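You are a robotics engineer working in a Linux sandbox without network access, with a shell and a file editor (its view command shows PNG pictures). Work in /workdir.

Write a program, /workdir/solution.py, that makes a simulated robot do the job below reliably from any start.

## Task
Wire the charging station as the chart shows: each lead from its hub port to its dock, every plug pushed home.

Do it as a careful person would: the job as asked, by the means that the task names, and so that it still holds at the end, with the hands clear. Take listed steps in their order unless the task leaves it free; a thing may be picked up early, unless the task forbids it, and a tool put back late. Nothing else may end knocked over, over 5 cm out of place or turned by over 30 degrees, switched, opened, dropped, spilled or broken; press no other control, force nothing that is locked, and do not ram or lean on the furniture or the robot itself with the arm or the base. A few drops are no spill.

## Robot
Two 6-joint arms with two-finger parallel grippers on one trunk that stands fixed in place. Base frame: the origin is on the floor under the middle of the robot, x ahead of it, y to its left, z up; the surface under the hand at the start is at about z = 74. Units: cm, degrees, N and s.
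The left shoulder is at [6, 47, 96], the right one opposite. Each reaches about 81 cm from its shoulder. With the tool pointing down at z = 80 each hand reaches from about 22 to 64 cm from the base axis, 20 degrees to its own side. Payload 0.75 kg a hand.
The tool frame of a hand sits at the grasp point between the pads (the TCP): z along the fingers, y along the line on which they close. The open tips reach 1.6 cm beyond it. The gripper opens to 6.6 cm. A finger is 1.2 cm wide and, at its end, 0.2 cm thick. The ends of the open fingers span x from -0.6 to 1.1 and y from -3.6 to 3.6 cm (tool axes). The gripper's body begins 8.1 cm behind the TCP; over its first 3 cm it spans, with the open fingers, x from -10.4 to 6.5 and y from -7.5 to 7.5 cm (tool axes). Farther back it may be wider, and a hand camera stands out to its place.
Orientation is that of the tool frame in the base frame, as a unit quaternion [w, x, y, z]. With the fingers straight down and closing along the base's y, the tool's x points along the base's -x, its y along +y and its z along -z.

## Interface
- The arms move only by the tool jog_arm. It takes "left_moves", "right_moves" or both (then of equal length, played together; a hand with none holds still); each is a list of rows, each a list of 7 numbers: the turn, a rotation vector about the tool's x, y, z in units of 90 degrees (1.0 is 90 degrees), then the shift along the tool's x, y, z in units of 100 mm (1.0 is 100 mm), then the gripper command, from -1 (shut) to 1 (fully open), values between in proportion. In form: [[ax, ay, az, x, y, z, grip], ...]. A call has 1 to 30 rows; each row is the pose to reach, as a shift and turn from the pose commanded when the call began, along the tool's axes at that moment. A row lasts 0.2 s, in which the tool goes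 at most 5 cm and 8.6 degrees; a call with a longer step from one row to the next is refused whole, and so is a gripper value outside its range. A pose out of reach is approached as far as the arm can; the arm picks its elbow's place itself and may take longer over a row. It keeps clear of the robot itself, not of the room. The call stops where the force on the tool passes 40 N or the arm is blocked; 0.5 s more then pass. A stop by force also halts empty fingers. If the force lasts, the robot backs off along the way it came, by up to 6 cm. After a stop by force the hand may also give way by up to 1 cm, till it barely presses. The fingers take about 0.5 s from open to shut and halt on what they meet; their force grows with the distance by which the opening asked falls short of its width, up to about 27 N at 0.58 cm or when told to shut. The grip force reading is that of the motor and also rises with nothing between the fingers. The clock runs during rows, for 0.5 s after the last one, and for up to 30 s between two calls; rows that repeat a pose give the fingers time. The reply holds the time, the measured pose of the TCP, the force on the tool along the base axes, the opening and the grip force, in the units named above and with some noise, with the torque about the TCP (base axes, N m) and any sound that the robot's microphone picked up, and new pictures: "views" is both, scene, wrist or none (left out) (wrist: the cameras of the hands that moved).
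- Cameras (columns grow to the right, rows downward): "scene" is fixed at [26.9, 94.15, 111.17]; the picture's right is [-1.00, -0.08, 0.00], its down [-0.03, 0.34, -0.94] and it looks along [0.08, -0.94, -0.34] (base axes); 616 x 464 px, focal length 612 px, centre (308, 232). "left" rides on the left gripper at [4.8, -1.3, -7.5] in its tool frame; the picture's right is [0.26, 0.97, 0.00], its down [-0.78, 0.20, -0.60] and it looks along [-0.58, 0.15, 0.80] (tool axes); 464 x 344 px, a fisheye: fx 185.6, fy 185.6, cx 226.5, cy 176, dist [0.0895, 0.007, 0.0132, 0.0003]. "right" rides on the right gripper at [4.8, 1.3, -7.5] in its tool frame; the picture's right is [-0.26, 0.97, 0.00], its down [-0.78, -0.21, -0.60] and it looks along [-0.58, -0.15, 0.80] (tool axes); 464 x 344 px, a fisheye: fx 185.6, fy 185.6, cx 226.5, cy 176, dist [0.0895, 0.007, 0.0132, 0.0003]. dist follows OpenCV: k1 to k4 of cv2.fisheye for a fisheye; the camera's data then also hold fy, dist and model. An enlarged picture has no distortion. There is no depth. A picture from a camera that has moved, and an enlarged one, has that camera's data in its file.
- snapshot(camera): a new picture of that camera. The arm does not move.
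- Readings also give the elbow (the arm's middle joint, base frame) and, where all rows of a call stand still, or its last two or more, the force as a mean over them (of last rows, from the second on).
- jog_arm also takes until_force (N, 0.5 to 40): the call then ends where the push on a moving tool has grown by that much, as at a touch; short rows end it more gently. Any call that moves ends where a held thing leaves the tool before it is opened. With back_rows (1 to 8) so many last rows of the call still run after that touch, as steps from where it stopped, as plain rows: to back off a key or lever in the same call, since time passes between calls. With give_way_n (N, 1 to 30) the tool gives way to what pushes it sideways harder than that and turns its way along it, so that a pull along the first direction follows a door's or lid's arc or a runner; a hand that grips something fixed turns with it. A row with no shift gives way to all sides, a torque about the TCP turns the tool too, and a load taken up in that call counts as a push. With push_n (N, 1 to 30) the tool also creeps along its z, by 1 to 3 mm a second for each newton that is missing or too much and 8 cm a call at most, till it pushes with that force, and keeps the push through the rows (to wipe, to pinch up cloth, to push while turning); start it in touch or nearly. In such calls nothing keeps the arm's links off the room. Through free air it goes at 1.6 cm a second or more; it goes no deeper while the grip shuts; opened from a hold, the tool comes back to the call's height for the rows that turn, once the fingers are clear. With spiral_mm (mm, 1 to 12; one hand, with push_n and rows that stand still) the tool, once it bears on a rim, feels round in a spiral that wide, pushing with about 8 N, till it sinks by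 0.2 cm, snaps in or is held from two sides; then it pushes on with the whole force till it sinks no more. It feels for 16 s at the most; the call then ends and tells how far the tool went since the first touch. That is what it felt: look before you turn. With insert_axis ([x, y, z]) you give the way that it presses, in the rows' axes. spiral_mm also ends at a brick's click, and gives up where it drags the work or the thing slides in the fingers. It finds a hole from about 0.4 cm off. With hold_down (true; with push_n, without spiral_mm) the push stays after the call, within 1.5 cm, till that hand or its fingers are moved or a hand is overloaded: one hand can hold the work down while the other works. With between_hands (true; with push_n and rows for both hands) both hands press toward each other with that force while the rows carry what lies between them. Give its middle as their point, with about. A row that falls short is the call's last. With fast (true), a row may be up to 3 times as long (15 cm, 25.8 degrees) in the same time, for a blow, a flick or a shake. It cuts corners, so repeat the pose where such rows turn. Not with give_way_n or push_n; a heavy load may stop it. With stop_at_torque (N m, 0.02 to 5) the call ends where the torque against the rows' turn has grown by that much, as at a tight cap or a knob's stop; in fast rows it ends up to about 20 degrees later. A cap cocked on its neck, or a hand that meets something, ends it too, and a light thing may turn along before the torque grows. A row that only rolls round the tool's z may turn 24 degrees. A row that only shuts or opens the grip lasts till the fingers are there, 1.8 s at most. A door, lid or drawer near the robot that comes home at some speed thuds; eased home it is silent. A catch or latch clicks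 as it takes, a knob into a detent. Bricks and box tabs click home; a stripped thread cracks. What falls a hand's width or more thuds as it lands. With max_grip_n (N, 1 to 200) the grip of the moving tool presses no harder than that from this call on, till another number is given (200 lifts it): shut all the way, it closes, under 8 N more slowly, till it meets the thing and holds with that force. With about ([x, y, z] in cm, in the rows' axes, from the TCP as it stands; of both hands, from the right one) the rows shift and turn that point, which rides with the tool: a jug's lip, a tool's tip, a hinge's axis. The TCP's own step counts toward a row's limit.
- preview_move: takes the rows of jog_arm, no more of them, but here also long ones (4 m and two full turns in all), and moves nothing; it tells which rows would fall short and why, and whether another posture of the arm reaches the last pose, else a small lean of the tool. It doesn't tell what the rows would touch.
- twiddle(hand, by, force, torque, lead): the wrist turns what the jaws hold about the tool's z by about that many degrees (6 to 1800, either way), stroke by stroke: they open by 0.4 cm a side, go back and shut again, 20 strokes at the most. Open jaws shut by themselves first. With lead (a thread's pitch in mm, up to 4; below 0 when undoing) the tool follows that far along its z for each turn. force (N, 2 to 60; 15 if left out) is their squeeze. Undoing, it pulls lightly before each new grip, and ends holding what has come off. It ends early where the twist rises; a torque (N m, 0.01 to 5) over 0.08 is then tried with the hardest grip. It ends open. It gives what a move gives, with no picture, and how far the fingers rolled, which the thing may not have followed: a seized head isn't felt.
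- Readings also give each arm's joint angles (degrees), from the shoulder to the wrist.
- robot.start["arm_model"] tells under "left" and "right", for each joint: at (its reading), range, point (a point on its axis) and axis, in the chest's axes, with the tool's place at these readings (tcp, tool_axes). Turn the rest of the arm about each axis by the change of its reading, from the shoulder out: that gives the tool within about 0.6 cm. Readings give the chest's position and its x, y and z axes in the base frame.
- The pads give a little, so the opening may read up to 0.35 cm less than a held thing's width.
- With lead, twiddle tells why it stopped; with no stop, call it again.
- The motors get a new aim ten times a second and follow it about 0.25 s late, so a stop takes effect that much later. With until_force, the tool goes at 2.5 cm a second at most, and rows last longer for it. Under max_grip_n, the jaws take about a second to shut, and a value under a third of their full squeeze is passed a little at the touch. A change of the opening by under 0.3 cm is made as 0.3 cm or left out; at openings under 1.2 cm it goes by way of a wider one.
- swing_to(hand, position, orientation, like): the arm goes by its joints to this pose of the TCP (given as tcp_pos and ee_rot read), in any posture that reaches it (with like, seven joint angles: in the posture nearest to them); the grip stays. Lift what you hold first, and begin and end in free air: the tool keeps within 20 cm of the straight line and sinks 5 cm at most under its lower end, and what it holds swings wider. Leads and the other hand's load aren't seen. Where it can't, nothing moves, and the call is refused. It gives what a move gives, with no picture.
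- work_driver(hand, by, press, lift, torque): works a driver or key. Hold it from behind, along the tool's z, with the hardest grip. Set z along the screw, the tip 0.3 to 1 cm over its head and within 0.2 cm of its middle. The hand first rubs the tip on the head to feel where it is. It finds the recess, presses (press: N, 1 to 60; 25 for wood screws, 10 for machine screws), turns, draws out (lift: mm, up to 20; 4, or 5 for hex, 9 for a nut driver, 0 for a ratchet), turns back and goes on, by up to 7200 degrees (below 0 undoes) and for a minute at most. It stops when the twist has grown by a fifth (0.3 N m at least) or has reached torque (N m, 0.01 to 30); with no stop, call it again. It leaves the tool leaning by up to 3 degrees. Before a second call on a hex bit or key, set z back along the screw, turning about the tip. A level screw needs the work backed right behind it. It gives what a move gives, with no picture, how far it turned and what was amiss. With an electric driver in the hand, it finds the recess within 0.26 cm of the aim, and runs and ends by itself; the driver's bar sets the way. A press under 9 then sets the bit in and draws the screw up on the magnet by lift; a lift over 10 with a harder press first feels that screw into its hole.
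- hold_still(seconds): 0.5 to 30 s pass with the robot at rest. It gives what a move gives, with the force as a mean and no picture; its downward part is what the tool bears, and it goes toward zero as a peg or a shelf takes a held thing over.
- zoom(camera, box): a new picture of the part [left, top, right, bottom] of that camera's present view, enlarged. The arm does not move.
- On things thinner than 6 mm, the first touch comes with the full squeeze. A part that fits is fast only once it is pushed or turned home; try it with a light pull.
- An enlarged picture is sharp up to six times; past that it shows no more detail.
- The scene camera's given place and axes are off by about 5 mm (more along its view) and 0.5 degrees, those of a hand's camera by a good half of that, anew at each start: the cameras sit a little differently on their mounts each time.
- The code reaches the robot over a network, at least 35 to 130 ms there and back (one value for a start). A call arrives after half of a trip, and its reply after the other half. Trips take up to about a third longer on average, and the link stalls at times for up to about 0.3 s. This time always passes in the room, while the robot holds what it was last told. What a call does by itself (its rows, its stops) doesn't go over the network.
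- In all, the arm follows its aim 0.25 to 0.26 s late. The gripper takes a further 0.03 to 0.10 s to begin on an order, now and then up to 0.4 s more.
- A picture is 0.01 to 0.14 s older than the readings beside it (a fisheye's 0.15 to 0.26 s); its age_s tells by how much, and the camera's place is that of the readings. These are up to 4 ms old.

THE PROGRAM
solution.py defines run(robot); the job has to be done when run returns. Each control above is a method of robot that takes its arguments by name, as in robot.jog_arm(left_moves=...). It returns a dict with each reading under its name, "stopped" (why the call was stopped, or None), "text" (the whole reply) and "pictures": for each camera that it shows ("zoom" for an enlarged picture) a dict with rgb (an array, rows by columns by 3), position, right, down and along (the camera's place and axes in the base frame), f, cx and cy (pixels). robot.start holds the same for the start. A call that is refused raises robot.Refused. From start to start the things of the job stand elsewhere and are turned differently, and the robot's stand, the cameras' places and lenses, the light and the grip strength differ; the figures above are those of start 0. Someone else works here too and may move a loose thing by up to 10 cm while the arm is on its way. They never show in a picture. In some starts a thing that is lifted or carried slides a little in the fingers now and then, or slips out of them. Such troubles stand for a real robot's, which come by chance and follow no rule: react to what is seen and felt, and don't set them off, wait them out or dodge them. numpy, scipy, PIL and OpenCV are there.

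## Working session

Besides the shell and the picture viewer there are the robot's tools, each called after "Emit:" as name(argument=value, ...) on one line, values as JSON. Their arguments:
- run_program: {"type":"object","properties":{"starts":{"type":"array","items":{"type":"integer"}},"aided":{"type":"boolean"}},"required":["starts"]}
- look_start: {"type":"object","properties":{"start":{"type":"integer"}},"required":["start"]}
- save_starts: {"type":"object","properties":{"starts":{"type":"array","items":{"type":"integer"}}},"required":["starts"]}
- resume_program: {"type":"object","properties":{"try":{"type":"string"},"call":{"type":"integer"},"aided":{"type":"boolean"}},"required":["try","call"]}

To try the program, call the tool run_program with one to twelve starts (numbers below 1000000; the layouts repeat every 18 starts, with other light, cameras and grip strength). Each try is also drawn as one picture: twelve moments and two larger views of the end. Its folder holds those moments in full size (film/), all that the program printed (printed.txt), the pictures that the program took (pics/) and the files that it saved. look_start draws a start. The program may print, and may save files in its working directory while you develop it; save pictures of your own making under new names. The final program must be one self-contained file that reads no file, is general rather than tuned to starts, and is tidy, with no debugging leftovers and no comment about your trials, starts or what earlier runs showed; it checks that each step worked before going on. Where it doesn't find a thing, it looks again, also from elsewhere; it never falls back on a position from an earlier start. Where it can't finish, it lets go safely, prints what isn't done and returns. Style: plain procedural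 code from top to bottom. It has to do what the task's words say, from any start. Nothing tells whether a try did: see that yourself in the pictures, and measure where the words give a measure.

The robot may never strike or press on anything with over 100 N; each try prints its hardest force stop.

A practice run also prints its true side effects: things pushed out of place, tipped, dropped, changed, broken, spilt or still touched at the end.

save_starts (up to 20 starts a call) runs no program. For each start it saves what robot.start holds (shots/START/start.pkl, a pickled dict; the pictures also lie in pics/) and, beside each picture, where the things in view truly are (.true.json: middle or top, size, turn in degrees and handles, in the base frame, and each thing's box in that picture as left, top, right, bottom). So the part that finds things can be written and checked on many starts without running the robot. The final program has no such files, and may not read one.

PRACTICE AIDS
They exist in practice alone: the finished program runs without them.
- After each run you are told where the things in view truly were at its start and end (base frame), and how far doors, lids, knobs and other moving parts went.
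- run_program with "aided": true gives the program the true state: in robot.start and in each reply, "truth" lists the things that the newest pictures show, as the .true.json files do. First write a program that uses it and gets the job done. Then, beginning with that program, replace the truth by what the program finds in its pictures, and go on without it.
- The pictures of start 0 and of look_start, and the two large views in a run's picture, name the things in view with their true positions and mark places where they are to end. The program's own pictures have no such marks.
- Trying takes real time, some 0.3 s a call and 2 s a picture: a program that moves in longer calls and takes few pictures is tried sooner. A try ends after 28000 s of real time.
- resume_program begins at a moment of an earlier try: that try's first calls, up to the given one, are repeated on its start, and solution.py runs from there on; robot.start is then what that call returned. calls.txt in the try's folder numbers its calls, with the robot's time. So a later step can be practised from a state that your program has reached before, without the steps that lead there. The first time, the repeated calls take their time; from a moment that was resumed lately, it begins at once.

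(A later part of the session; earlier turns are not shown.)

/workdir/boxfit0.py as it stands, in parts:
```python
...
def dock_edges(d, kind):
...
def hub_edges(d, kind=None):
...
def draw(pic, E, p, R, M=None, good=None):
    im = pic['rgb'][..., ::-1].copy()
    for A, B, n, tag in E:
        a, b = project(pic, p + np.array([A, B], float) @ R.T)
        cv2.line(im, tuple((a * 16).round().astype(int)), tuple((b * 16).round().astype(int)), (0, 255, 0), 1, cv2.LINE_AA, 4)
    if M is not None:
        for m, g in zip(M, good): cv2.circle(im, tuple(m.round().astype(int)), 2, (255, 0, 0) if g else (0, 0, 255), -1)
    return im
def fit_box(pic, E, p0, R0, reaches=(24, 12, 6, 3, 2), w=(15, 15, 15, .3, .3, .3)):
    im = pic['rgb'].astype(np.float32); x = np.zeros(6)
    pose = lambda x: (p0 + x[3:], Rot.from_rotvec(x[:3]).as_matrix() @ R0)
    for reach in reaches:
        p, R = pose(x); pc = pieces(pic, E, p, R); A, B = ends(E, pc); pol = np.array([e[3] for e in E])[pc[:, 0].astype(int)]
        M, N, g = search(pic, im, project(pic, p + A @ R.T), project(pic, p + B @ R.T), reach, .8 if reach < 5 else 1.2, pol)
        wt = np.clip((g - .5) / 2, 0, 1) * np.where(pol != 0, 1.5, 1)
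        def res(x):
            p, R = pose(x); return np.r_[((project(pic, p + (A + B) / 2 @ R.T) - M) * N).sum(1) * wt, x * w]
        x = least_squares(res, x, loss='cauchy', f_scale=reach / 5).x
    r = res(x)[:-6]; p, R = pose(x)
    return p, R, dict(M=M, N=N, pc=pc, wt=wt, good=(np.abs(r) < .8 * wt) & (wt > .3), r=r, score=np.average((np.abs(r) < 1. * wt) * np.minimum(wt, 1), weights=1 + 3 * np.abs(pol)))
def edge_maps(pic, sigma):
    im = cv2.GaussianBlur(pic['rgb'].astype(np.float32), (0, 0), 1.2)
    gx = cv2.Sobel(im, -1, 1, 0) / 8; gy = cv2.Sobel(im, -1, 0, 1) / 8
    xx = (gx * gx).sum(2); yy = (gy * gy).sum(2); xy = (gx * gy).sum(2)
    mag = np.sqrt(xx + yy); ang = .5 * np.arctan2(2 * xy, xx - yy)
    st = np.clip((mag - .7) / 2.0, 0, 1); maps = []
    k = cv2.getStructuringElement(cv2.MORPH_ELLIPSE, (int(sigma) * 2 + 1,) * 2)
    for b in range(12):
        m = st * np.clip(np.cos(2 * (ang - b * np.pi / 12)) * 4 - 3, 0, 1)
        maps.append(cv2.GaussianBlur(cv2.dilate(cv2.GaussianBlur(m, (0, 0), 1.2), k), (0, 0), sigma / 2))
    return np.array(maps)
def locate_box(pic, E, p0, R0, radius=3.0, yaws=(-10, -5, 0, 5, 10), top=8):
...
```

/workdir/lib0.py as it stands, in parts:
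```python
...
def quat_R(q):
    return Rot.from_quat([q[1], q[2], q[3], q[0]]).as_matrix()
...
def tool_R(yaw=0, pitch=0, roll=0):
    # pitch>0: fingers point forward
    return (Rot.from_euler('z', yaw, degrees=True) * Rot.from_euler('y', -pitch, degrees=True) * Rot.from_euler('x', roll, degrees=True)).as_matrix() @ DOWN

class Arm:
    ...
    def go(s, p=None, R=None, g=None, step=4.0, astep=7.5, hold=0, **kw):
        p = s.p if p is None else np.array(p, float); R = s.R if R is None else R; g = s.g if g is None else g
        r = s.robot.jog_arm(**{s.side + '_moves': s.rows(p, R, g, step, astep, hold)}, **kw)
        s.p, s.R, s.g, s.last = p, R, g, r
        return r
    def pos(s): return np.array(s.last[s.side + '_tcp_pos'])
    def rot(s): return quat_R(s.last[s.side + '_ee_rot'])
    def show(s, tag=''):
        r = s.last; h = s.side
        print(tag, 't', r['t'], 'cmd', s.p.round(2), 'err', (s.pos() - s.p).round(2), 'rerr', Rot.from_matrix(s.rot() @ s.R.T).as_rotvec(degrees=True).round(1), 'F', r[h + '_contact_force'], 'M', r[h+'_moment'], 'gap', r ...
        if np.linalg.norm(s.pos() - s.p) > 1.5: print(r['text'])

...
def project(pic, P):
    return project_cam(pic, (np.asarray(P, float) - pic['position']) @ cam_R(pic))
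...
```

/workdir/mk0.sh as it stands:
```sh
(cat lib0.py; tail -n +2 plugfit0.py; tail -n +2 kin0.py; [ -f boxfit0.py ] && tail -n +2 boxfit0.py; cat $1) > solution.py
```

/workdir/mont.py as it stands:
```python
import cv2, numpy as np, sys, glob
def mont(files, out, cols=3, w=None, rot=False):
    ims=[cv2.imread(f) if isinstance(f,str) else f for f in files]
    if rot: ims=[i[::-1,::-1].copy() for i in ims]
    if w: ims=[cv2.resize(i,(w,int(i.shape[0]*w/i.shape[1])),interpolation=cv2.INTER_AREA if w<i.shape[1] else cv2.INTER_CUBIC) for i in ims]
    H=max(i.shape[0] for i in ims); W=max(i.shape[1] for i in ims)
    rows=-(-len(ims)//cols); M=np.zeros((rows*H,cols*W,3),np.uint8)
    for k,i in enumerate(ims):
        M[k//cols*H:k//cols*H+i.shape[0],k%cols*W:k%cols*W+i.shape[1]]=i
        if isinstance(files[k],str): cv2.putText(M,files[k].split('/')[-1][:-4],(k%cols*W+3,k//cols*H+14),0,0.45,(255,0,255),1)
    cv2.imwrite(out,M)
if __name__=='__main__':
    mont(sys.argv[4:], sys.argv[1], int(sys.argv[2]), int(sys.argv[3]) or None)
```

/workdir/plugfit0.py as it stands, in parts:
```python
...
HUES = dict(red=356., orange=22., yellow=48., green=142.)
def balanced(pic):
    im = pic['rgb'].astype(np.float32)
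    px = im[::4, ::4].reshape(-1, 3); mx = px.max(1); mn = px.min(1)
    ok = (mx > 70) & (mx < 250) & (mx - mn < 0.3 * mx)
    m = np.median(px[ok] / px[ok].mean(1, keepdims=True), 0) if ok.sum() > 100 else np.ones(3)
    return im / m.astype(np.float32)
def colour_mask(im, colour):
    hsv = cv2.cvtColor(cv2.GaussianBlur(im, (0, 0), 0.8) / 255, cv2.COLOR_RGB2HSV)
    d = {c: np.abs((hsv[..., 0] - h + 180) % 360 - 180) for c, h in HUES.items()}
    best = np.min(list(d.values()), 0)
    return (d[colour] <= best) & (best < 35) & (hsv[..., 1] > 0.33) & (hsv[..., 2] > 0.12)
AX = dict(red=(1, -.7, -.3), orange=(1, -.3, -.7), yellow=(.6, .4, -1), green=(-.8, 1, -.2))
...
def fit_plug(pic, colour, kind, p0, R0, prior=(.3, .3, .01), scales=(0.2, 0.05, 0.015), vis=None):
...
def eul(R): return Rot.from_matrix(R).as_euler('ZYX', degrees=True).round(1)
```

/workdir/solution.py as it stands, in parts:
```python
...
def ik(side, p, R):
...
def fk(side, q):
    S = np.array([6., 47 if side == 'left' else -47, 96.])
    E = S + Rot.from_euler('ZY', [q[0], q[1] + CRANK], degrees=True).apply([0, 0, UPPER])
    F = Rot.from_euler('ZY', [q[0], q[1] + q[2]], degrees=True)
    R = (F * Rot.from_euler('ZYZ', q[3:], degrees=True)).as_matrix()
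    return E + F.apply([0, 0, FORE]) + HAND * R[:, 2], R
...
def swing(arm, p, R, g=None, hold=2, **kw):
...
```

View /workdir/v/a.png

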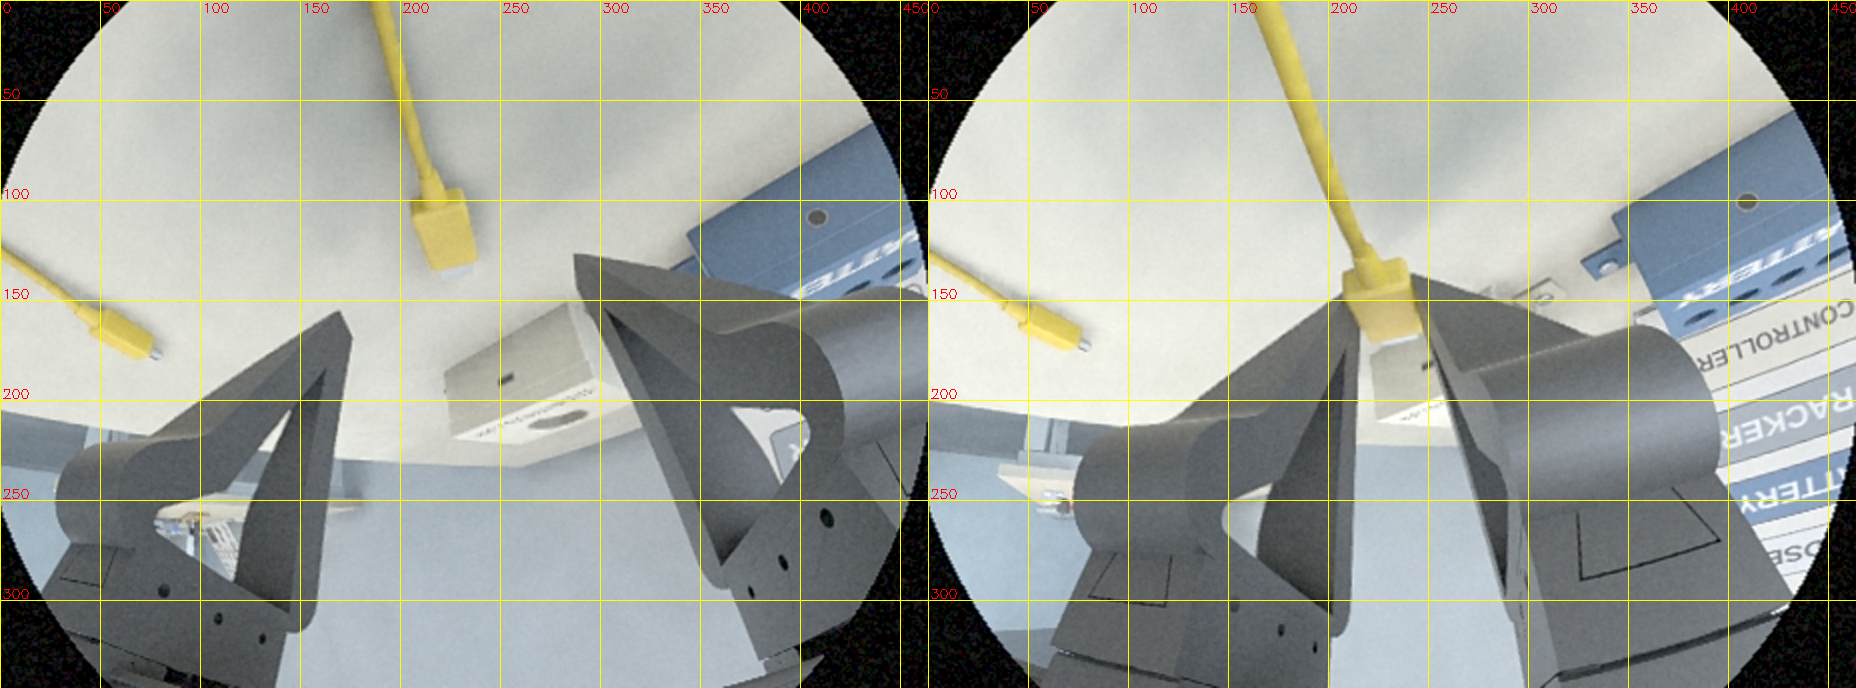

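```bash
cd /workdir; cat > t4.py <<'EOF'
from boxfit0 import *
np.set_printoptions(suppress=True,linewidth=160)
log=pickle.load(open('runs/004_start0/log.pkl','rb'))
L=[l for l in log if 'right' in l['pictures'] and 'right_tcp_pos' in l]
def tool_pic(r):
    R=quat_R(r['right_ee_rot']); p=np.array(r['right_tcp_pos']); pic=dict(r['pictures']['right'])
    pic['position']=R.T@(pic['position']-p)
    for k in ('right','down','along'): pic[k]=R.T@pic[k]
    return pic
A=tool_pic(L[0]); B=tool_pic([l for l in L if l['right_finger_gap']<2][0]); print(A['position'])
def tri(obs):
    # obs: (pic,uv,yshift)
    def f(x): return np.concatenate([project(p,x+[0,dy,0])-uv for p,uv,dy in obs])
    s=least_squares(f,[0,0,0.]); return s.x.round(2),s.fun.round(1)
print('tipback',tri([(A,(169,156),-3.3),(A,(287,127),3.3),(B,(242,137),.8)]))
print('tipfront',tri([(A,(176,168),-3.3),(A,(288,144),3.3)]))
print('frontbase',tri([(A,(157,308),-3.3),(A,(353,288),3.3),(B,(211,311),-.8)]))
print('inner apex',tri([(A,(162,184),-3.3),(A,(302,154),3.3),(B,(208,174),-.8)]))
print('knuckle in',tri([(A,(104,217),-3.3),(A,(360,167),3.3),(B,(165,206),-.8),(B,(266,186),.8)]))
print('knuckle out L',tri([(A,(69,219),-3.3),(B,(123,210),-.8)]))
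print('knuckle out R',tri([(A,(402,150),3.3),(B,(329,167),.8)]))
print('cyl out L',tri([(A,(28,250),-3.3),(B,(73,250),-.8)]))
print('cyl in L',tri([(A,(60,250),-3.3),(B,(129,250),-.8)]))
print('base in',tri([(A,(139,344),-3.3),(A,(382,344),3.3)]))
EOF
python3 t4.py
```

```text
[ 4.82171177  1.29426904 -7.49801729]
tipback (array([0.66, 0.18, 1.36]), array([ 0.4, -0.5,  0.7,  0.3, -1.1,  0.2]))
tipfront (array([-0.35,  0.14,  1.48]), array([ 0.2,  0.7, -0.1, -0.7]))
frontbase (array([-1.33,  0.21, -5.93]), array([-5.9,  2. , -2.5,  0.5,  7.1, -2.2]))
inner apex (array([ 0.31,  0.14, -0.81]), array([-1.3,  0.8, -0.7,  0.1,  1.8, -0.8]))
knuckle in (array([ 2.27,  0.37, -4.64]), array([ -4.3,   1.2,   5.2,  -1.3,  15. ,  -3.1, -14.8,   3.1]))
knuckle out L (array([ 2.09, -1.6 , -4.28]), array([ 0.2,  0.9, -0.1, -0.7]))
knuckle out R (array([ 1.55,  2.57, -3.57]), array([ 0.1,  0.7, -0.1, -0.6]))
cyl out L (array([ 2.22, -2.59, -5.63]), array([ 0.1,  1.5, -0.1, -1.2]))
cyl in L (array([ 2.18, -0.68, -5.66]), array([ 0.1,  2.7, -0.2, -2.1]))
base in (array([-0.92,  0.33, -7.41]), array([-1.6,  9.6, -2.3, -7.5]))
```

```bash
cd /workdir; cat runs/004_start0/calls.txt | tail -6; cat >> boxfit0.py <<'EOF'
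def HUB():
    E = hub_edges([8.94, 6.495, -2.231, 1.571, 0, 1.624, 4.0, .663, .289, 8.80])
    return [(np.array(A) + [0 if t else .092, 0, 0], np.array(B) + [0 if t else .092, 0, 0], n, t) for A, B, n, t in E]
def DOCK(kind):
    E = dock_edges([4.5, 6.569, -2.498, 1.759, .911, 0, .48, .181, .325], kind)
    E[0] = ((.08,) + E[0][0][1:], (.08,) + E[0][1][1:]) + E[0][2:]
    return [(np.array(A) + [0 if t else .07, 0, 0], np.array(B) + [0 if t else .07, 0, 0], n, t) for A, B, n, t in E]
FINGER = np.array([(.55, 0, 1.55), (-.55, 0, 1.55), (.55, .25, 1.55), (-.55, .25, 1.55), (-1.5, 0, -6), (-1.5, 2.6, -6), (2.2, 0, -3.8), (2.2, 2.6, -3.6), (3.1, 0, -5.4), (3.1, 2.8, -5.4), (2.5, 0, -6.5), (2.5, 2.8, -6.5)])
def hidden(pic, p, R, gap, grow=6):
    m = np.zeros(pic['rgb'].shape[:2], np.uint8)
    for s in (-1, 1):
        uv = project(pic, p + ((FINGER + [0, gap / 2, 0]) * [1, s, 1]) @ R.T)
        cv2.fillConvexPoly(m, cv2.convexHull(uv.clip(-5000, 5000).astype(np.int32)), 1)
    im = balanced(pic)
    for c in HUES: m |= cv2.morphologyEx(colour_mask(im, c).astype(np.uint8), cv2.MORPH_OPEN, np.ones((3, 3), np.uint8))
    return cv2.dilate(m, np.ones((2 * grow + 1,) * 2, np.uint8))
EOF
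python3 - <<'EOF'
s=open('/workdir/boxfit0.py').read()
s=s.replace("""        wt = np.clip((g - .5)""","""        if 'hid' in pic: g = g * (pic['hid'][M[:, 1].astype(int).clip(0, 463), M[:, 0].astype(int).clip(0, 463)] == 0)
        wt = np.clip((g - .5)""")
s=s.replace("""    st = np.clip((mag - .7) / 2.0, 0, 1); maps = []""","""    st = np.clip((mag - .7) / 2.0, 0, 1) * (1 - pic.get('hid', 0)); maps = []""")
open('/workdir/boxfit0.py','w').write(s)
EOF
cat > t5.py <<'EOF'
from boxfit0 import *
from mont import mont
np.set_printoptions(suppress=True,linewidth=160)
log=pickle.load(open('runs/004_start0/log.pkl','rb'))
vis=[]
for i,l in enumerate(log):
    if 'right_tcp_pos' in l: r=l
    if 'zoom' in l['pictures'] and l['pictures']['zoom']['rgb'].shape[1]==464 and r['right_finger_gap']<4:
        pic=l['pictures']['zoom']; R=quat_R(r['right_ee_rot']); p=np.array(r['right_tcp_pos'])
        Rp=R@tool_R(0,30).T; pp=p+1.6*R[:,2]+1.5*Rp[:,0]
        if r['right_finger_gap']>2: pp,Rp=np.array([43.98,-26.18,75.26]),Rot.from_euler('ZYX',[-37.2,-3.4,.4],degrees=True).as_matrix()
        pp,Rp,n=fit_plug(pic,'yellow','wide',pp,Rp,vis='v/t.png'); vis.append(cv2.imread('v/t.png'))
        print(i,pp.round(2),eul(Rp),(R.T@(pp-p)).round(2),eul(tool_R(0,30)@R.T@Rp),n)
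pic['hid']=hidden(pic,p,R,r['right_finger_gap'])
f=locate_box(pic,HUB(),np.array([50.5,4.6,77]),np.eye(3),1.5,(-3,0)); print(f[0],eul(f[1]),f[2]['score'])
im=draw(pic,HUB(),f[0],f[1],f[2]['M'],f[2]['good']); im[pic['hid']>0,2]+=50; vis.append(im)
mont(vis,'v/a.png',5,380)
EOF
python3 t5.py
```

```text
16 13.9 s zoom
17 14.0 s zoom
18 16.6 s jog_arm
19 17.9 s jog_arm
20 18.0 s zoom
21 18.1 s zoom
8 [ 44.12 -25.79  78.64] [-37.   -3.3   0.6] [-1.34  0.12  2.18] [ 0.1 -0.3  0. ] 141
12 [47.1   3.67 77.09] [ 2.7  6.8 -5.9] [-0.89  0.34  1.59] [ 3.1  6.9 -6. ] 42
[50.45597107  3.28455382 76.61853791] [-2.2  0.2 -1.6] 0.0594059405940594
```

View /workdir/v/a.png

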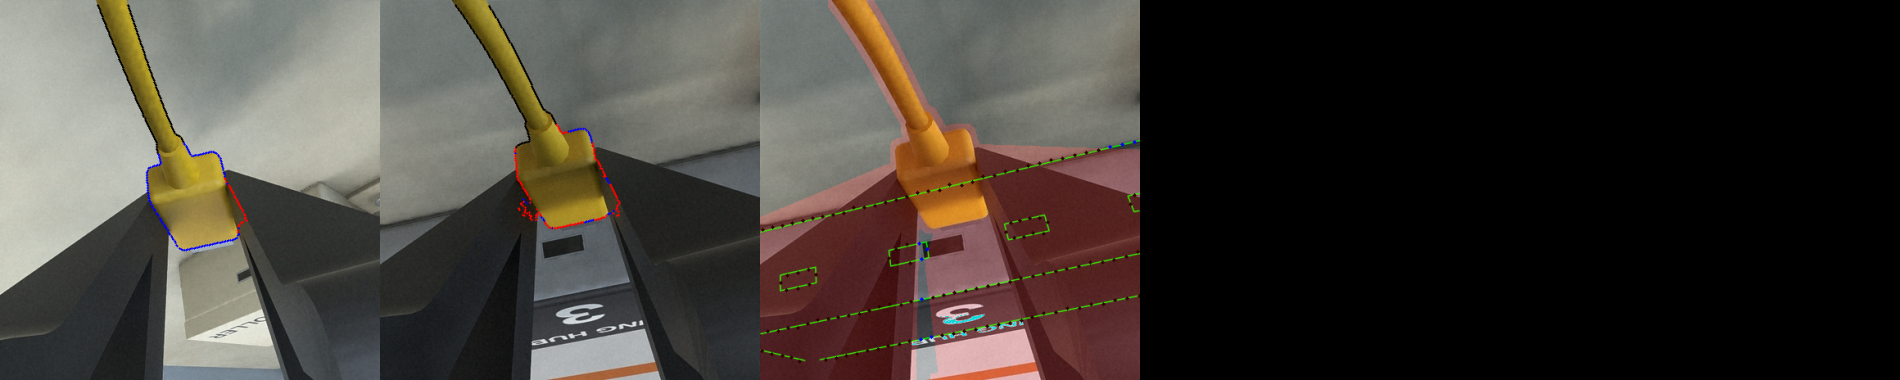

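```bash
cd /workdir; cat >> t4.py <<'EOF'
print('---')
def tri2(obs):
    def f(x): return np.concatenate([project(p,x*[1,np.sign(dy),1]+[0.15,dy+.16,-.08])-uv for p,uv,dy in obs])
    s=least_squares(f,[0,0,0.]); return s.x.round(2),s.fun.round(1)
print('tipback',tri2([(A,(169,156),-3.3),(A,(287,127),3.3),(B,(242,137),.8)]))
print('frontbase',tri2([(A,(157,308),-3.3),(A,(353,288),3.3),(B,(211,311),-.8)]))
print('hole base',tri2([(A,(144,305),-3.3),(A,(361,280),3.3),(B,(201,306),-.8),(B,(288,292),.8)]))
print('inner apex',tri2([(A,(162,184),-3.3),(A,(302,154),3.3),(B,(208,174),-.8)]))
print('knuckle in',tri2([(A,(104,217),-3.3),(A,(360,167),3.3),(B,(165,206),-.8),(B,(266,186),.8)]))
print('screw',tri2([(A,(109,309),-3.3),(A,(392,281),3.3),(B,(176,315),-.8)]))
EOF
python3 t4.py | tail -6
```

```text
tipback (array([0.44, 0.06, 1.59]), array([ 0.3, -0.5,  0.7,  0.3, -0.3, -0. ]))
frontbase (array([-2.96,  0.7 , -5.46]), array([-0. ,  2.2,  0.2, -0.3,  0.2, -1.7]))
hole base (array([-1.98,  0.71, -5.52]), array([-0.2, -0.6,  0.4, -0.9,  1. , -2.1,  0.7,  3. ]))
inner apex (array([-0.1 ,  0.18, -0.35]), array([ 0.2,  0.4,  0.9, -0.3,  0.8, -0.5]))
knuckle in (array([ 1.57,  0.57, -3.94]), array([-1.4,  0.6,  0.1, -0.3,  2.2, -0.7,  0.9,  0. ]))
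screw (array([-0.35,  0.76, -6.26]), array([-0. ,  1.2,  0.8, -0.2,  0.8, -1.2]))
```

```bash
cd /workdir; python3 - <<'EOF'
s=open('/workdir/boxfit0.py').read()
i=s.index('FINGER = '); j=s.index('\n',i)
s=s[:i]+"FINGER = np.array([(.5, 0, 1.6), (-.5, 0, 1.6), (.5, .25, 1.6), (-.5, .25, 1.6), (-3, .7, -5.5), (-3, 3, -5.5), (2.3, .55, -3.9), (2.1, 2.7, -3.7), (2.8, .75, -5.5), (2.8, 3, -5.5), (2.4, .75, -6.6), (2.4, 3, -6.6)])"+s[j:]
s=s.replace("[1, s, 1]) @ R.T)","[1, s, 1] + [.15, .16, -.08]) @ R.T)").replace("grow=6","grow=3")
open('/workdir/boxfit0.py','w').write(s)
s=open('/workdir/plugfit0.py').read()
s=s.replace("""    return (d[colour] <= best) & (best < 35) & (hsv[..., 1] > 0.33) & (hsv[..., 2] > 0.12)""","""    m = (d[colour] <= best) & (best < 35) & (hsv[..., 1] > 0.33) & (hsv[..., 2] > 0.12)
    ch = hsv[..., 1] * hsv[..., 2]
    return m & (ch > 0.42 * np.percentile(ch[m], 75)) if m.any() else m""")
open('/workdir/plugfit0.py','w').write(s)
EOF
python3 t5.py
cat > e2.py <<'EOF'

def run(robot):
    np.set_printoptions(suppress=True,linewidth=160)
    A = Arm(robot, 'right'); A.g = -1; h='right'
    log = []
    hub = [np.array([50.5,4.8,77.2]), Rot.from_euler('ZYX',[-3,-2,0],degrees=True).as_matrix()]
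    inhand = [np.array([-1.34,.12,2.18]), tool_R(0,30).T]
    def SZ(P, size):
        s = robot.snapshot(camera='scene')['pictures']['scene']
        u,v = project(s, P); robot.zoom(camera='scene', box=[u-size/2,v-size/2,u+size/2,v+size/2])
    def measure(tag, first=False):
        pic = robot.zoom(camera=h, box=[150,80,310,240])['pictures']['zoom']
        p, R = A.pos(), A.rot()
        pp, Rp, n = fit_plug(pic,'yellow','wide',p+R@inhand[0],R@inhand[1],scales=(.05,.015))
        inhand[:] = R.T@(pp-p), R.T@Rp
        pic['hid'] = hidden(pic,p,R,A.last[h+'_finger_gap'])
        f = locate_box(pic,HUB(),hub[0],hub[1],1.0,(0,)) if first else fit_box(pic,HUB(),hub[0],hub[1],(8,5,3,2),w=(60,60,60,1,1,1))
        hub[:] = f[:2]
        cv2.imwrite(f'm_{tag}.png',draw(pic,HUB(),f[0],f[1],f[2]['M'],f[2]['good']))
        port = f[0] - 2*f[1][:,1]
        print(tag,'inhand',inhand[0].round(2),eul(tool_R(0,30)@inhand[1]),n,'hub',f[0].round(2),eul(f[1]),f[2]['good'].sum(),'plug in port',(f[1].T@(pp-port)).round(2),eul(f[1].T@Rp))
        return port, f[1]
    def rel(p, R, **kw):
        A.go(A.p + p - A.pos(), R @ A.rot().T @ A.R, hold=2, views='none', **kw); A.show('   ')
    def aim(port, Rb, back, up=0):
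        R = Rb @ inhand[1].T
        return port - back*Rb[:,0] + up*Rb[:,2] - R @ inhand[0], R
    rel(*aim(hub[0]-2*hub[1][:,1], hub[1], 2.5, 4.5)); port,Rb = measure('a',True)
    for k in range(2):
        rel(*aim(port,Rb,2.5)); port,Rb = measure(f'b{k}')
    for k in range(4):
        rel(*aim(port,Rb,1.5)); port,Rb = measure(f'c{k}')
    SZ(port,45)
    ax = inhand[1][:,0]
    r = robot.jog_arm(right_moves=[[0,0,0,0,0,0,-1]]*5, push_n=20, spiral_mm=4, insert_axis=list(ax), views='none'); A.last=r; print(r['text'])
    measure('d'); SZ(port,45)
EOF
sh mk0.sh e2.py
```

```text
8 [ 44.16 -25.86  78.62] [-37.3  -3.9   0.5] [-1.39  0.09  2.24] [-0.2 -0.9 -0.1] 138
12 [47.83  3.43 76.77] [-0.7 -0.7  0.2] [-1.36  0.11  2.23] [-0.3 -0.6  0. ] 140
[50.26606592  4.51262763 76.69729976] [ 0.  -1.5 -0.5] 0.18238993710691823
```

Emit:
resume_program(try="004_start0", call=19)

```text
start 0: the program ran to its end; ended at 43 s after 20 calls; force stops 0; side effects: charge lead yellow a is still touched; picture: runs/008_start0/film.png
truly, at the start (base frame, cm): green lead middle [28.8, 21.4, 74.2]; green wide plug middle [36.9, 10.1, 74.5], turned -112.0 degrees; green slim plug middle [42.4, 24.0, 74.5], turned -112.0 degrees; red lead middle [26.5, 39.2, 74.2]; red wide plug middle [37.7, 31.0, 74.5], turned -94.0 degrees; red barrel plug middle [38.7, 46.0, 74.6], turned -94.0 degrees; yellow lead middle [27.6, -24.5, 74.2]; yellow wide plug middle [41.5, -25.1, 74.5], turned -125.0 degrees; yellow barrel plug middle [32.9, -37.4, 74.6], turned -125.0 degrees; orange lead middle [31.8, 7.6, 74.3]; orange wide plug middle [45.4, 10.8, 74.5], turned -110.0 degrees; orange slim plug middle [40.3, -3.3, 74.5], turned -110.0 degrees; wiring chart middle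 [73.1, -0.9, 87.3], turned -96.0 degrees
truly, at the end (base frame, cm): green lead middle [28.8, 21.4, 74.2]; green wide plug middle [36.9, 10.1, 74.5], turned -112.0 degrees; green slim plug middle [42.4, 24.0, 74.5], turned -112.0 degrees; red lead middle [26.5, 39.2, 74.2]; red wide plug middle [37.7, 31.0, 74.5], turned -94.0 degrees; red barrel plug middle [38.7, 46.0, 74.6], turned -94.0 degrees; yellow lead middle [33.9, -10.2, 74.7]; yellow wide plug middle [47.2, 3.6, 76.4], turned -89.0 degrees; yellow barrel plug middle [33.9, -31.3, 74.6], turned -169.0 degrees; orange lead middle [31.8, 7.6, 74.3]; orange wide plug middle [45.4, 10.8, 74.5], turned -110.0 degrees; orange slim plug middle [40.3, -3.3, 74.5], turned -110.0 degrees; wiring chart middle [73.1, -0.9, 87.3], turned -96.0 degrees
 rerr [-0.1  0.4  0.5] F [-2.7, -5.2, 0.1] M [0.06, -0.01, 0.02] gap 1.59 27.0 None
b1 inhand [-1.39  0.11  2.24] [-0.2 -0.6  0.1] 133 hub [50.    4.66 77.11] [-3.4 -0.8 -1. ] 33 plug in port [-2.41  0.11  1.13] [ 1.4 -0.9  1.2]
    t 24.7 cmd [46.47  2.49 78.54] err [-0.25  0.2  -0.2 ] rerr [-0.1  0.2  0.4] F [-3.2, -5.5, 0.4] M [0.06, -0.05, 0.0] gap 1.59 27.1 None
c0 inhand [-1.36  0.12  2.23] [-0.3 -0.8  0.2] 130 hub [50.    4.6  77.05] [-3.6 -1.2 -1.1] 29 plug in port [-1.35 -0.03  0.03] [0.  0.  0.2]
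    t 26.3 cmd [46.33  2.54 78.5 ] err [-0.11  0.15 -0.16] rerr [0.1 0.2 0.4] F [-2.1, -5.1, 0.3] M [0.08, -0.06, 0.03] gap 1.59 27.2 None
c1 inhand [-1.36  0.12  2.23] [-0.2 -0.8  0.1] 128 hub [50.    4.59 77.05] [-3.7 -1.2 -1.2] 30 plug in port [-1.35 -0.03  0.03] [ 0.1 -0.   0.2]
    t 27.9 cmd [46.18  2.59 78.47] err [-0.06  0.1  -0.17] rerr [-0.2  0.3  0.1] F [-1.8, -2.8, 0.3] M [0.01, 0.01, 0.0] gap 1.59 27.1 None
c2 inhand [-1.34  0.12  2.22] [-0.1 -0.7  0.1] 131 hub [50.01  4.59 77.05] [-3.7 -1.2 -1.3] 28 plug in port [-1.48 -0.07 -0.01] [-0.1  0.2 -0.2]
    t 29.5 cmd [46.16  2.65 78.46] err [-0.05  0.05 -0.16] rerr [-0.3  0.5  0. ] F [-1.6, -4.0, 0.5] M [0.01, 0.04, 0.01] gap 1.59 26.8 None
c3 inhand [-1.35  0.12  2.22] [-0.1 -0.6  0.2] 132 hub [50.01  4.59 77.06] [-3.8 -1.2 -1.3] 26 plug in port [-1.48 -0.06 -0.01] [-0.   0.3 -0.1]
t: 42.7
left_tcp_pos: [45.28, 33.05, 98.79]
left_ee_rot: [-0.006, 0.001, 1.0, 0.004]
left_contact_force: [0.1, -0.5, -0.3]
left_mean force: [-0.17, 0.02, 0.06]
left_moment: [-0.01, -0.02, -0.01]
left_finger_gap: 6.6
left_gripper_force: 0.0
left_joint angles: [19.6, 12.8, 0.0, 87.2, -0.1, 80.9, 19.5]
left_elbow: [17.7, 42.8, 123.91]
right_tcp_pos: [47.11, 3.34, 77.88]
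right_ee_rot: [0.26, 0.019, 0.965, -0.015]
right_contact_force: [-1.9, 1.7, -0.4]
right_mean force: [-1.84, 0.99, 0.64]
right_moment: [-0.03, 0.07, 0.01]
right_finger_gap: 1.59
right_gripper_force: 26.8
right_joint angles: [58.7, 70.7, 0.0, 29.2, -28.9, 68.1, 69.0]
right_elbow: [21.7, -21.11, 100.32]
right hand out of reach, approached as far as the arm can: row 5 (row 5: joint 2 at its end (1 is at the shoulder); short by 0.0 cm and 0.0 degrees)
right joints allow a turn about the tool's z of: [100.0, -30.0]
chest position: [-0.02, 0.0, 96.01]
chest axes: [[1.0, 0.0, 0.0001], [0.0, 1.0, 0.0], [-0.0001, 0.0, 1.0]]
d inhand [-1.4   0.15  2.24] [-0.2 -0.7  0. ] 130 hub [49.98  4.73 77.01] [-4.  -1.1 -1.3] 32 plug in port [-0.44  0.6  -0.39] [1.2 0.2 0.2]
```

```bash
cd /workdir; head -5 runs/008_start0/printed.txt; ls runs/008_start0/pics/*zoom.png; python3 mont.py v/a.png 3 560 runs/008_start0/m_a.png runs/008_start0/m_b1.png runs/008_start0/m_c3.png runs/008_start0/m_d.png $(python3 -c "
import glob,cv2
print(' '.join(f for f in sorted(glob.glob('runs/008_start0/pics/*zoom.png')) if cv2.imread(f).shape[1]>500))")
```

```text
    t 19.3 cmd [45.45  2.94 82.75] err [-0.24 -0.14 -1.74] rerr [-1.   1.2  0.4] F [1.3, 3.5, -2.1] M [0.06, -0.04, 0.04] gap 1.59 27.3 None
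t: 19.3
left_tcp_pos: [45.26, 33.03, 98.81]
left_ee_rot: [-0.006, 0.001, 1.0, 0.004]
left_contact_force: [-0.3, -1.0, 0.7]
runs/008_start0/pics/025_zoom.png
runs/008_start0/pics/027_zoom.png
runs/008_start0/pics/030_zoom.png
runs/008_start0/pics/032_zoom.png
runs/008_start0/pics/034_zoom.png
runs/008_start0/pics/036_zoom.png
runs/008_start0/pics/039_zoom.png
runs/008_start0/pics/041_zoom.png
runs/008_start0/pics/044_zoom.png
runs/008_start0/pics/046_zoom.png
```

View /workdir/v/a.png

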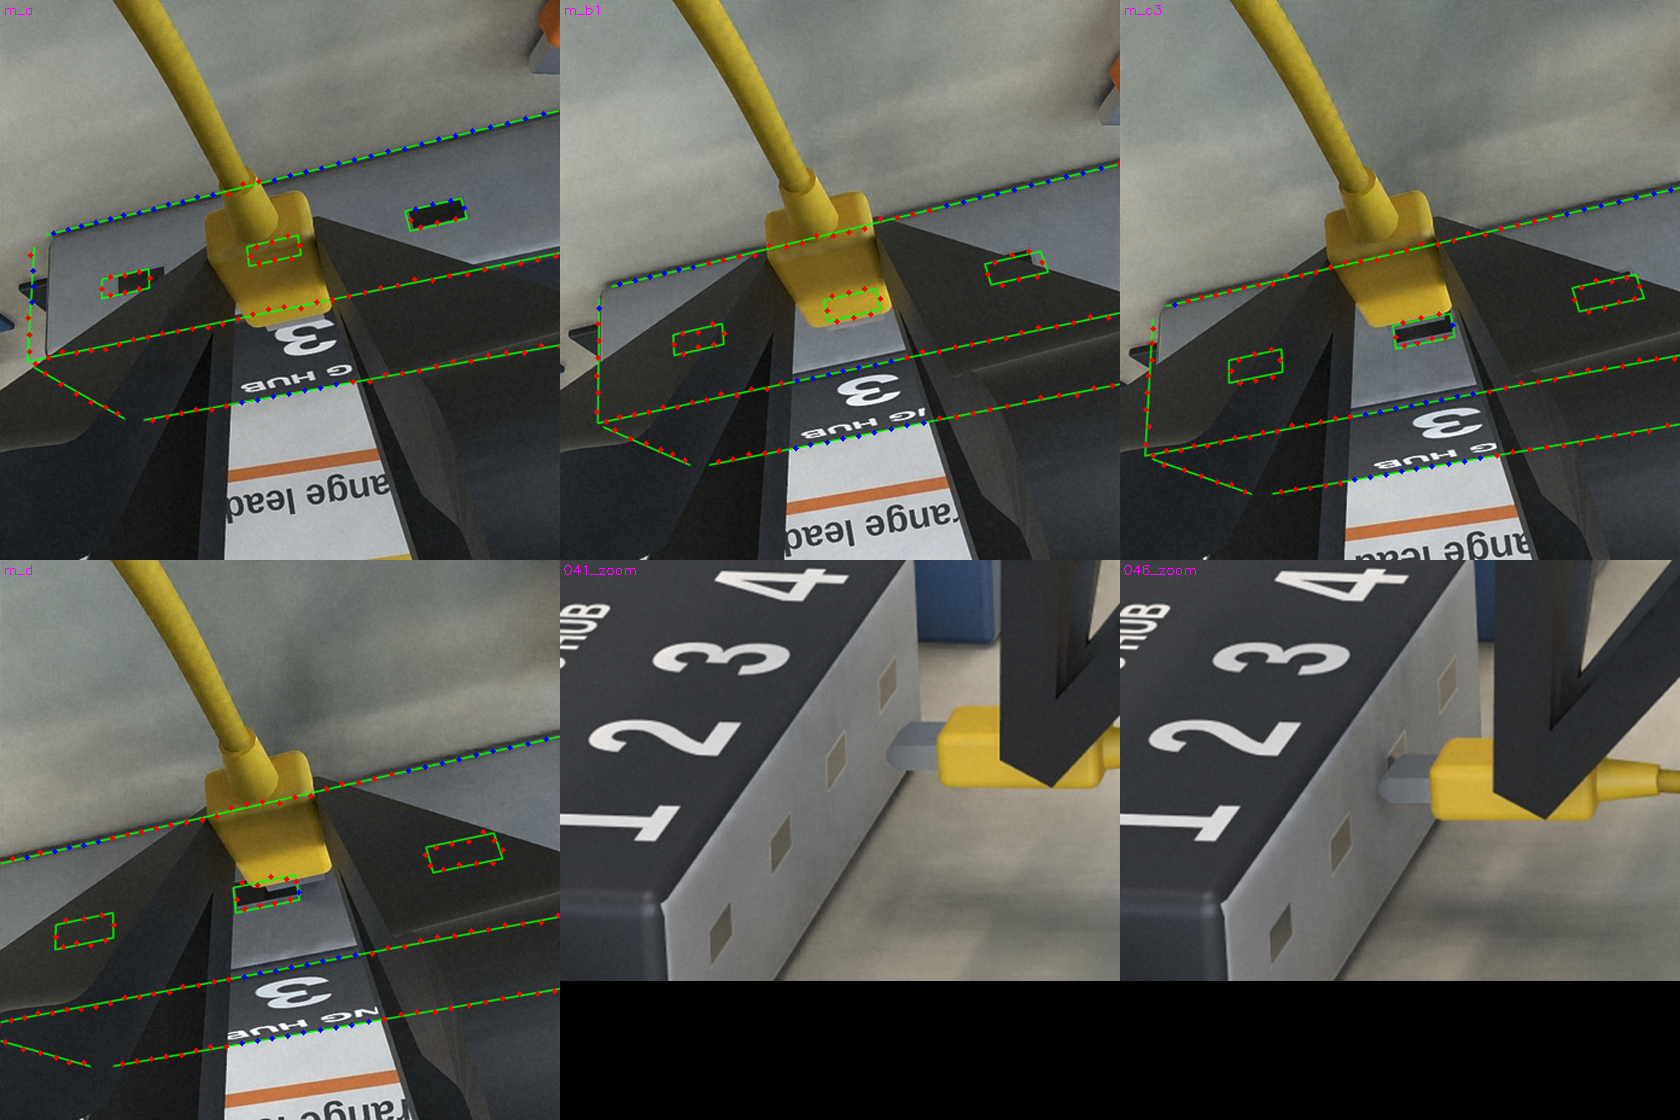

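```bash
cd /workdir
cat > e3.py <<'EOF'

def both(L, A, pl, Rl, pr, Rr, **kw):
    rows = {}
    for n in range(1, 28):
        ok = True
        for arm, p, R in ((L, pl, Rl), (A, pr, Rr)):
            q0 = ik(arm.side, arm.p, arm.R); q1 = ik(arm.side, np.array(p, float), R)
            P = [fk(arm.side, q0 + (q1 - q0) * k / n) for k in range(n + 1)]
            ok &= all(np.linalg.norm(a[0] - b[0]) < 4.5 and Rot.from_matrix(a[1].T @ b[1]).magnitude() < 0.135 for a, b in zip(P, P[1:]))
            rows[arm.side + '_moves'] = [list(Rot.from_matrix(arm.R.T @ b).as_rotvec(degrees=True) / 90) + list(arm.R.T @ (a - arm.p) / 10) + [1] for a, b in P[1:] + P[-1:] * 2]
        if ok: break
    r = L.robot.jog_arm(**rows, **kw)
    L.p, L.R, A.p, A.R = np.array(pl, float), Rl, np.array(pr, float), Rr; L.last = A.last = r
    return r
def run(robot):
    L = Arm(robot, 'left'); A = Arm(robot, 'right'); log = {}
    r = log['leads'] = both(L, A, [42, 24, 102], tool_R(0, 3), [42, -20, 102], tool_R(0, 3), views='wrist')
    for s in ('left', 'right'):
        log['fing', s] = robot.zoom(camera=s, box=[147, 70, 307, 230])
    for k, y in enumerate((13, 28, 43)):
        r = log['row', k] = both(L, A, [44, y + 4, 92], tool_R(0, 30 - 5 * k), [44, -y + 4, 92], tool_R(0, 30 - 5 * k), views='wrist' if k == 0 else 'none')
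        for s in ('left', 'right'): log['rowz', k, s] = robot.zoom(camera=s, box=[132, 0, 322, 190])
    r = both(L, A, [42, 24, 102], tool_R(0, 3), [42, -26, 102], tool_R(0, 3), views='none')
    r = log['chart'] = swing(L, [42, 5, 104], tool_R(0, 65), views='wrist')
    log['chartz'] = robot.zoom(camera='left', box=[107, 0, 347, 200])
    pickle.dump(log, open('log.pkl', 'wb'))
EOF
sh mk0.sh e3.py
```

```text
(no output)
```

Emit:
run_program(starts=[0,1,2,3,4,5])

```text
start 0: the program ran to its end; ended at 14 s after 15 calls; force stops 0; side effects: none; picture: runs/009_start0/film.png
truly, at the start (base frame, cm): green lead middle [28.8, 21.4, 74.2]; green wide plug middle [36.9, 10.1, 74.5], turned -112.0 degrees; green slim plug middle [42.4, 24.0, 74.5], turned -112.0 degrees; red lead middle [26.5, 39.2, 74.2]; red wide plug middle [37.7, 31.0, 74.5], turned -94.0 degrees; red barrel plug middle [38.7, 46.0, 74.6], turned -94.0 degrees; yellow lead middle [27.6, -24.5, 74.2]; yellow wide plug middle [41.5, -25.1, 74.5], turned -125.0 degrees; yellow barrel plug middle [32.9, -37.4, 74.6], turned -125.0 degrees; orange lead middle [31.8, 7.6, 74.3]; orange wide plug middle [45.4, 10.8, 74.5], turned -110.0 degrees; orange slim plug middle [40.3, -3.3, 74.5], turned -110.0 degrees; wiring chart middle [73.1, -0.9, 87.3], turned -96.0 degrees
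truly, at the end (base frame, cm): green lead middle [28.8, 21.4, 74.2]; green wide plug middle [36.9, 10.1, 74.5], turned -112.0 degrees; green slim plug middle [42.4, 24.0, 74.5], turned -112.0 degrees; red lead middle [26.5, 39.2, 74.2]; red wide plug middle [37.7, 31.0, 74.5], turned -94.0 degrees; red barrel plug middle [38.7, 46.0, 74.6], turned -94.0 degrees; yellow lead middle [27.6, -24.5, 74.2]; yellow wide plug middle [41.5, -25.1, 74.5], turned -125.0 degrees; yellow barrel plug middle [32.9, -37.4, 74.6], turned -125.0 degrees; orange lead middle [31.8, 7.6, 74.3]; orange wide plug middle [45.4, 10.8, 74.5], turned -110.0 degrees; orange slim plug middle [40.3, -3.3, 74.5], turned -110.0 degrees; wiring chart middle [73.1, -0.9, 87.3], turned -96.0 degrees

start 1: the program ran to its end; ended at 14 s after 15 calls; force stops 0; side effects: none; picture: runs/009_start1/film.png
truly, at the start (base frame, cm): green lead middle [27.5, 20.5, 74.4]; green wide plug middle [36.0, 9.5, 74.5], turned -112.0 degrees; green slim plug middle [40.9, 23.6, 74.5], turned -109.0 degrees; red lead middle [34.2, 32.1, 74.2]; red wide plug middle [48.0, 31.4, 74.5], turned -60.0 degrees; red barrel plug middle [40.6, 44.4, 74.6], turned -60.0 degrees; yellow lead middle [29.3, -18.9, 74.2]; yellow wide plug middle [43.2, -18.4, 74.5], turned -121.0 degrees; yellow barrel plug middle [35.6, -31.3, 74.6], turned -121.0 degrees; orange lead middle [31.5, 0.8, 74.2]; orange wide plug middle [44.8, 4.8, 74.5], turned -106.0 degrees; orange slim plug middle [40.6, -9.6, 74.5], turned -106.0 degrees
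truly, at the end (base frame, cm): green lead middle [27.5, 20.5, 74.4]; green wide plug middle [36.0, 9.5, 74.5], turned -112.0 degrees; green slim plug middle [40.9, 23.6, 74.5], turned -109.0 degrees; red lead middle [34.2, 32.1, 74.2]; red wide plug middle [48.0, 31.4, 74.5], turned -60.0 degrees; yellow lead middle [29.3, -18.9, 74.2]; yellow wide plug middle [43.2, -18.4, 74.5], turned -121.0 degrees; yellow barrel plug middle [35.6, -31.3, 74.6], turned -121.0 degrees; orange lead middle [31.5, 0.8, 74.2]; orange wide plug middle [44.8, 4.8, 74.5], turned -106.0 degrees; orange slim plug middle [40.6, -9.6, 74.5], turned -106.0 degrees; wiring chart middle [74.5, 16.3, 87.3], turned -83.0 degrees

start 2: the program ran to its end; ended at 14 s after 15 calls; force stops 0; side effects: none; picture: runs/009_start2/film.png
truly, at the start (base frame, cm): green lead middle [32.6, 16.7, 74.3]; green wide plug middle [43.2, 7.7, 74.5], turned -98.0 degrees; green slim plug middle [45.1, 22.6, 74.5], turned -97.0 degrees; red lead middle [33.6, 29.2, 74.3]; red wide plug middle [47.6, 28.8, 74.5], turned -59.0 degrees; red barrel plug middle [39.9, 41.6, 74.6], turned -59.0 degrees; yellow lead middle [29.5, -30.7, 74.2]; yellow wide plug middle [39.7, -21.1, 74.5], turned -79.0 degrees; yellow barrel plug middle [42.5, -35.9, 74.6], turned -79.0 degrees; orange lead middle [26.4, -6.2, 74.2]; orange wide plug middle [38.1, 1.2, 74.5], turned -90.0 degrees; orange slim plug middle [37.9, -13.8, 74.5], turned -90.0 degrees
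truly, at the end (base frame, cm): green lead middle [32.6, 16.7, 74.3]; green wide plug middle [43.2, 7.7, 74.5], turned -98.0 degrees; green slim plug middle [45.1, 22.6, 74.5], turned -97.0 degrees; red lead middle [33.6, 29.2, 74.3]; red wide plug middle [47.6, 28.8, 74.5], turned -59.0 degrees; red barrel plug middle [39.9, 41.6, 74.6], turned -59.0 degrees; yellow lead middle [29.5, -30.7, 74.2]; yellow wide plug middle [39.7, -21.1, 74.5], turned -79.0 degrees; yellow barrel plug middle [42.5, -35.9, 74.6], turned -79.0 degrees; orange lead middle [26.4, -6.2, 74.2]; orange wide plug middle [38.1, 1.2, 74.5], turned -90.0 degrees; orange slim plug middle [37.9, -13.8, 74.5], turned -90.0 degrees; wiring chart middle [75.7, 4.4, 87.3], turned -85.0 degrees

start 3: the program ran to its end; ended at 14 s after 15 calls; force stops 0; side effects: none; picture: runs/009_start3/film.png
truly, at the start (base frame, cm): green lead middle [35.6, 3.3, 74.2]; green wide plug middle [48.2, -2.5, 74.5], turned -82.0 degrees; green slim plug middle [46.0, 12.3, 74.5], turned -82.0 degrees; red lead middle [28.0, 19.3, 74.3]; red wide plug middle [38.4, 9.9, 74.6], turned -102.0 degrees; red barrel plug middle [40.7, 24.7, 74.6], turned -100.0 degrees; yellow lead middle [30.2, -40.4, 74.2]; yellow wide plug middle [36.8, -28.1, 74.5], turned -61.0 degrees; yellow barrel plug middle [44.1, -41.1, 74.6], turned -61.0 degrees; orange lead middle [30.4, -12.9, 74.2]; orange wide plug middle [43.2, -7.3, 74.5], turned -99.0 degrees; orange slim plug middle [40.7, -22.1, 74.5], turned -99.0 degrees
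truly, at the end (base frame, cm): green lead middle [35.6, 3.3, 74.2]; green wide plug middle [48.2, -2.5, 74.5], turned -82.0 degrees; green slim plug middle [46.0, 12.3, 74.5], turned -82.0 degrees; red lead middle [28.0, 19.3, 74.3]; red wide plug middle [38.4, 9.9, 74.6], turned -102.0 degrees; red barrel plug middle [40.7, 24.7, 74.6], turned -100.0 degrees; yellow lead middle [30.2, -40.4, 74.2]; yellow wide plug middle [36.8, -28.1, 74.5], turned -61.0 degrees; yellow barrel plug middle [44.1, -41.1, 74.6], turned -61.0 degrees; orange lead middle [30.4, -12.9, 74.2]; orange wide plug middle [43.2, -7.3, 74.5], turned -99.0 degrees; orange slim plug middle [40.7, -22.1, 74.5], turned -99.0 degrees; wiring chart middle [79.8, 3.5, 87.3], turned -95.0 degrees

start 4: the program ran to its end; ended at 13 s after 15 calls; force stops 0; side effects: none; picture: runs/009_start4/film.png
truly, at the start (base frame, cm): green lead middle [30.3, 14.3, 74.2]; green wide plug middle [44.2, 15.1, 74.5], turned -54.0 degrees; green slim plug middle [35.4, 27.2, 74.5], turned -54.0 degrees; red lead middle [31.9, 47.2, 74.2]; red wide plug middle [40.6, 36.4, 74.5], turned -108.0 degrees; red barrel plug middle [45.3, 50.6, 74.6], turned -108.0 degrees; yellow lead middle [30.8, -34.0, 74.2]; yellow wide plug middle [37.0, -21.6, 74.5], turned -59.0 degrees; yellow barrel plug middle [44.7, -34.4, 74.6], turned -59.0 degrees; orange lead middle [27.2, -5.6, 74.2]; orange wide plug middle [37.9, 3.2, 74.5], turned -83.0 degrees; orange slim plug middle [39.6, -11.7, 74.5], turned -83.0 degrees; wiring chart middle [73.8, 7.9, 87.3], turned -86.0 degrees
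truly, at the end (base frame, cm): green lead middle [30.3, 14.3, 74.2]; green wide plug middle [44.2, 15.1, 74.5], turned -54.0 degrees; green slim plug middle [35.4, 27.2, 74.5], turned -54.0 degrees; red lead middle [31.9, 47.2, 74.2]; red barrel plug middle [45.3, 50.6, 74.6], turned -108.0 degrees; yellow lead middle [30.8, -34.0, 74.2]; yellow wide plug middle [37.0, -21.6, 74.5], turned -59.0 degrees; yellow barrel plug middle [44.7, -34.4, 74.6], turned -59.0 degrees; orange lead middle [27.2, -5.6, 74.2]; orange wide plug middle [37.9, 3.2, 74.5], turned -83.0 degrees; orange slim plug middle [39.6, -11.7, 74.5], turned -83.0 degrees; wiring chart middle [73.8, 7.9, 87.3], turned -86.0 degrees

start 5: the program ran to its end; ended at 14 s after 15 calls; force stops 0; side effects: none; picture: runs/009_start5/film.png
truly, at the start (base frame, cm): green lead middle [25.4, 22.3, 74.3]; green wide plug middle [36.1, 13.6, 74.5], turned -94.0 degrees; green slim plug middle [37.8, 28.7, 74.5], turned -97.0 degrees; red lead middle [33.5, 49.8, 74.2]; red wide plug middle [43.1, 39.8, 74.5], turned -103.0 degrees; red barrel plug middle [46.7, 54.3, 74.6], turned -104.0 degrees; yellow lead middle [26.0, -26.8, 74.2]; yellow wide plug middle [33.1, -14.9, 74.5], turned -63.0 degrees; yellow barrel plug middle [39.8, -28.3, 74.6], turned -63.0 degrees; orange lead middle [32.7, 9.9, 74.2]; orange wide plug middle [46.7, 10.0, 74.5], turned -122.0 degrees; orange slim plug middle [38.5, -2.6, 74.5], turned -123.0 degrees; wiring chart middle [74.7, 6.4, 87.3], turned -93.0 degrees
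truly, at the end (base frame, cm): green lead middle [25.4, 22.3, 74.3]; green wide plug middle [36.1, 13.6, 74.5], turned -94.0 degrees; green slim plug middle [37.8, 28.7, 74.5], turned -97.0 degrees; red lead middle [33.5, 49.8, 74.2]; red wide plug middle [43.1, 39.8, 74.5], turned -103.0 degrees; red barrel plug middle [46.7, 54.3, 74.6], turned -104.0 degrees; yellow lead middle [26.0, -26.8, 74.2]; yellow wide plug middle [33.1, -14.9, 74.5], turned -63.0 degrees; yellow barrel plug middle [39.8, -28.3, 74.6], turned -63.0 degrees; orange lead middle [32.7, 9.9, 74.2]; orange wide plug middle [46.7, 10.0, 74.5], turned -122.0 degrees; orange slim plug middle [38.5, -2.6, 74.5], turned -123.0 degrees; wiring chart middle [74.7, 6.4, 87.3], turned -93.0 degrees
```

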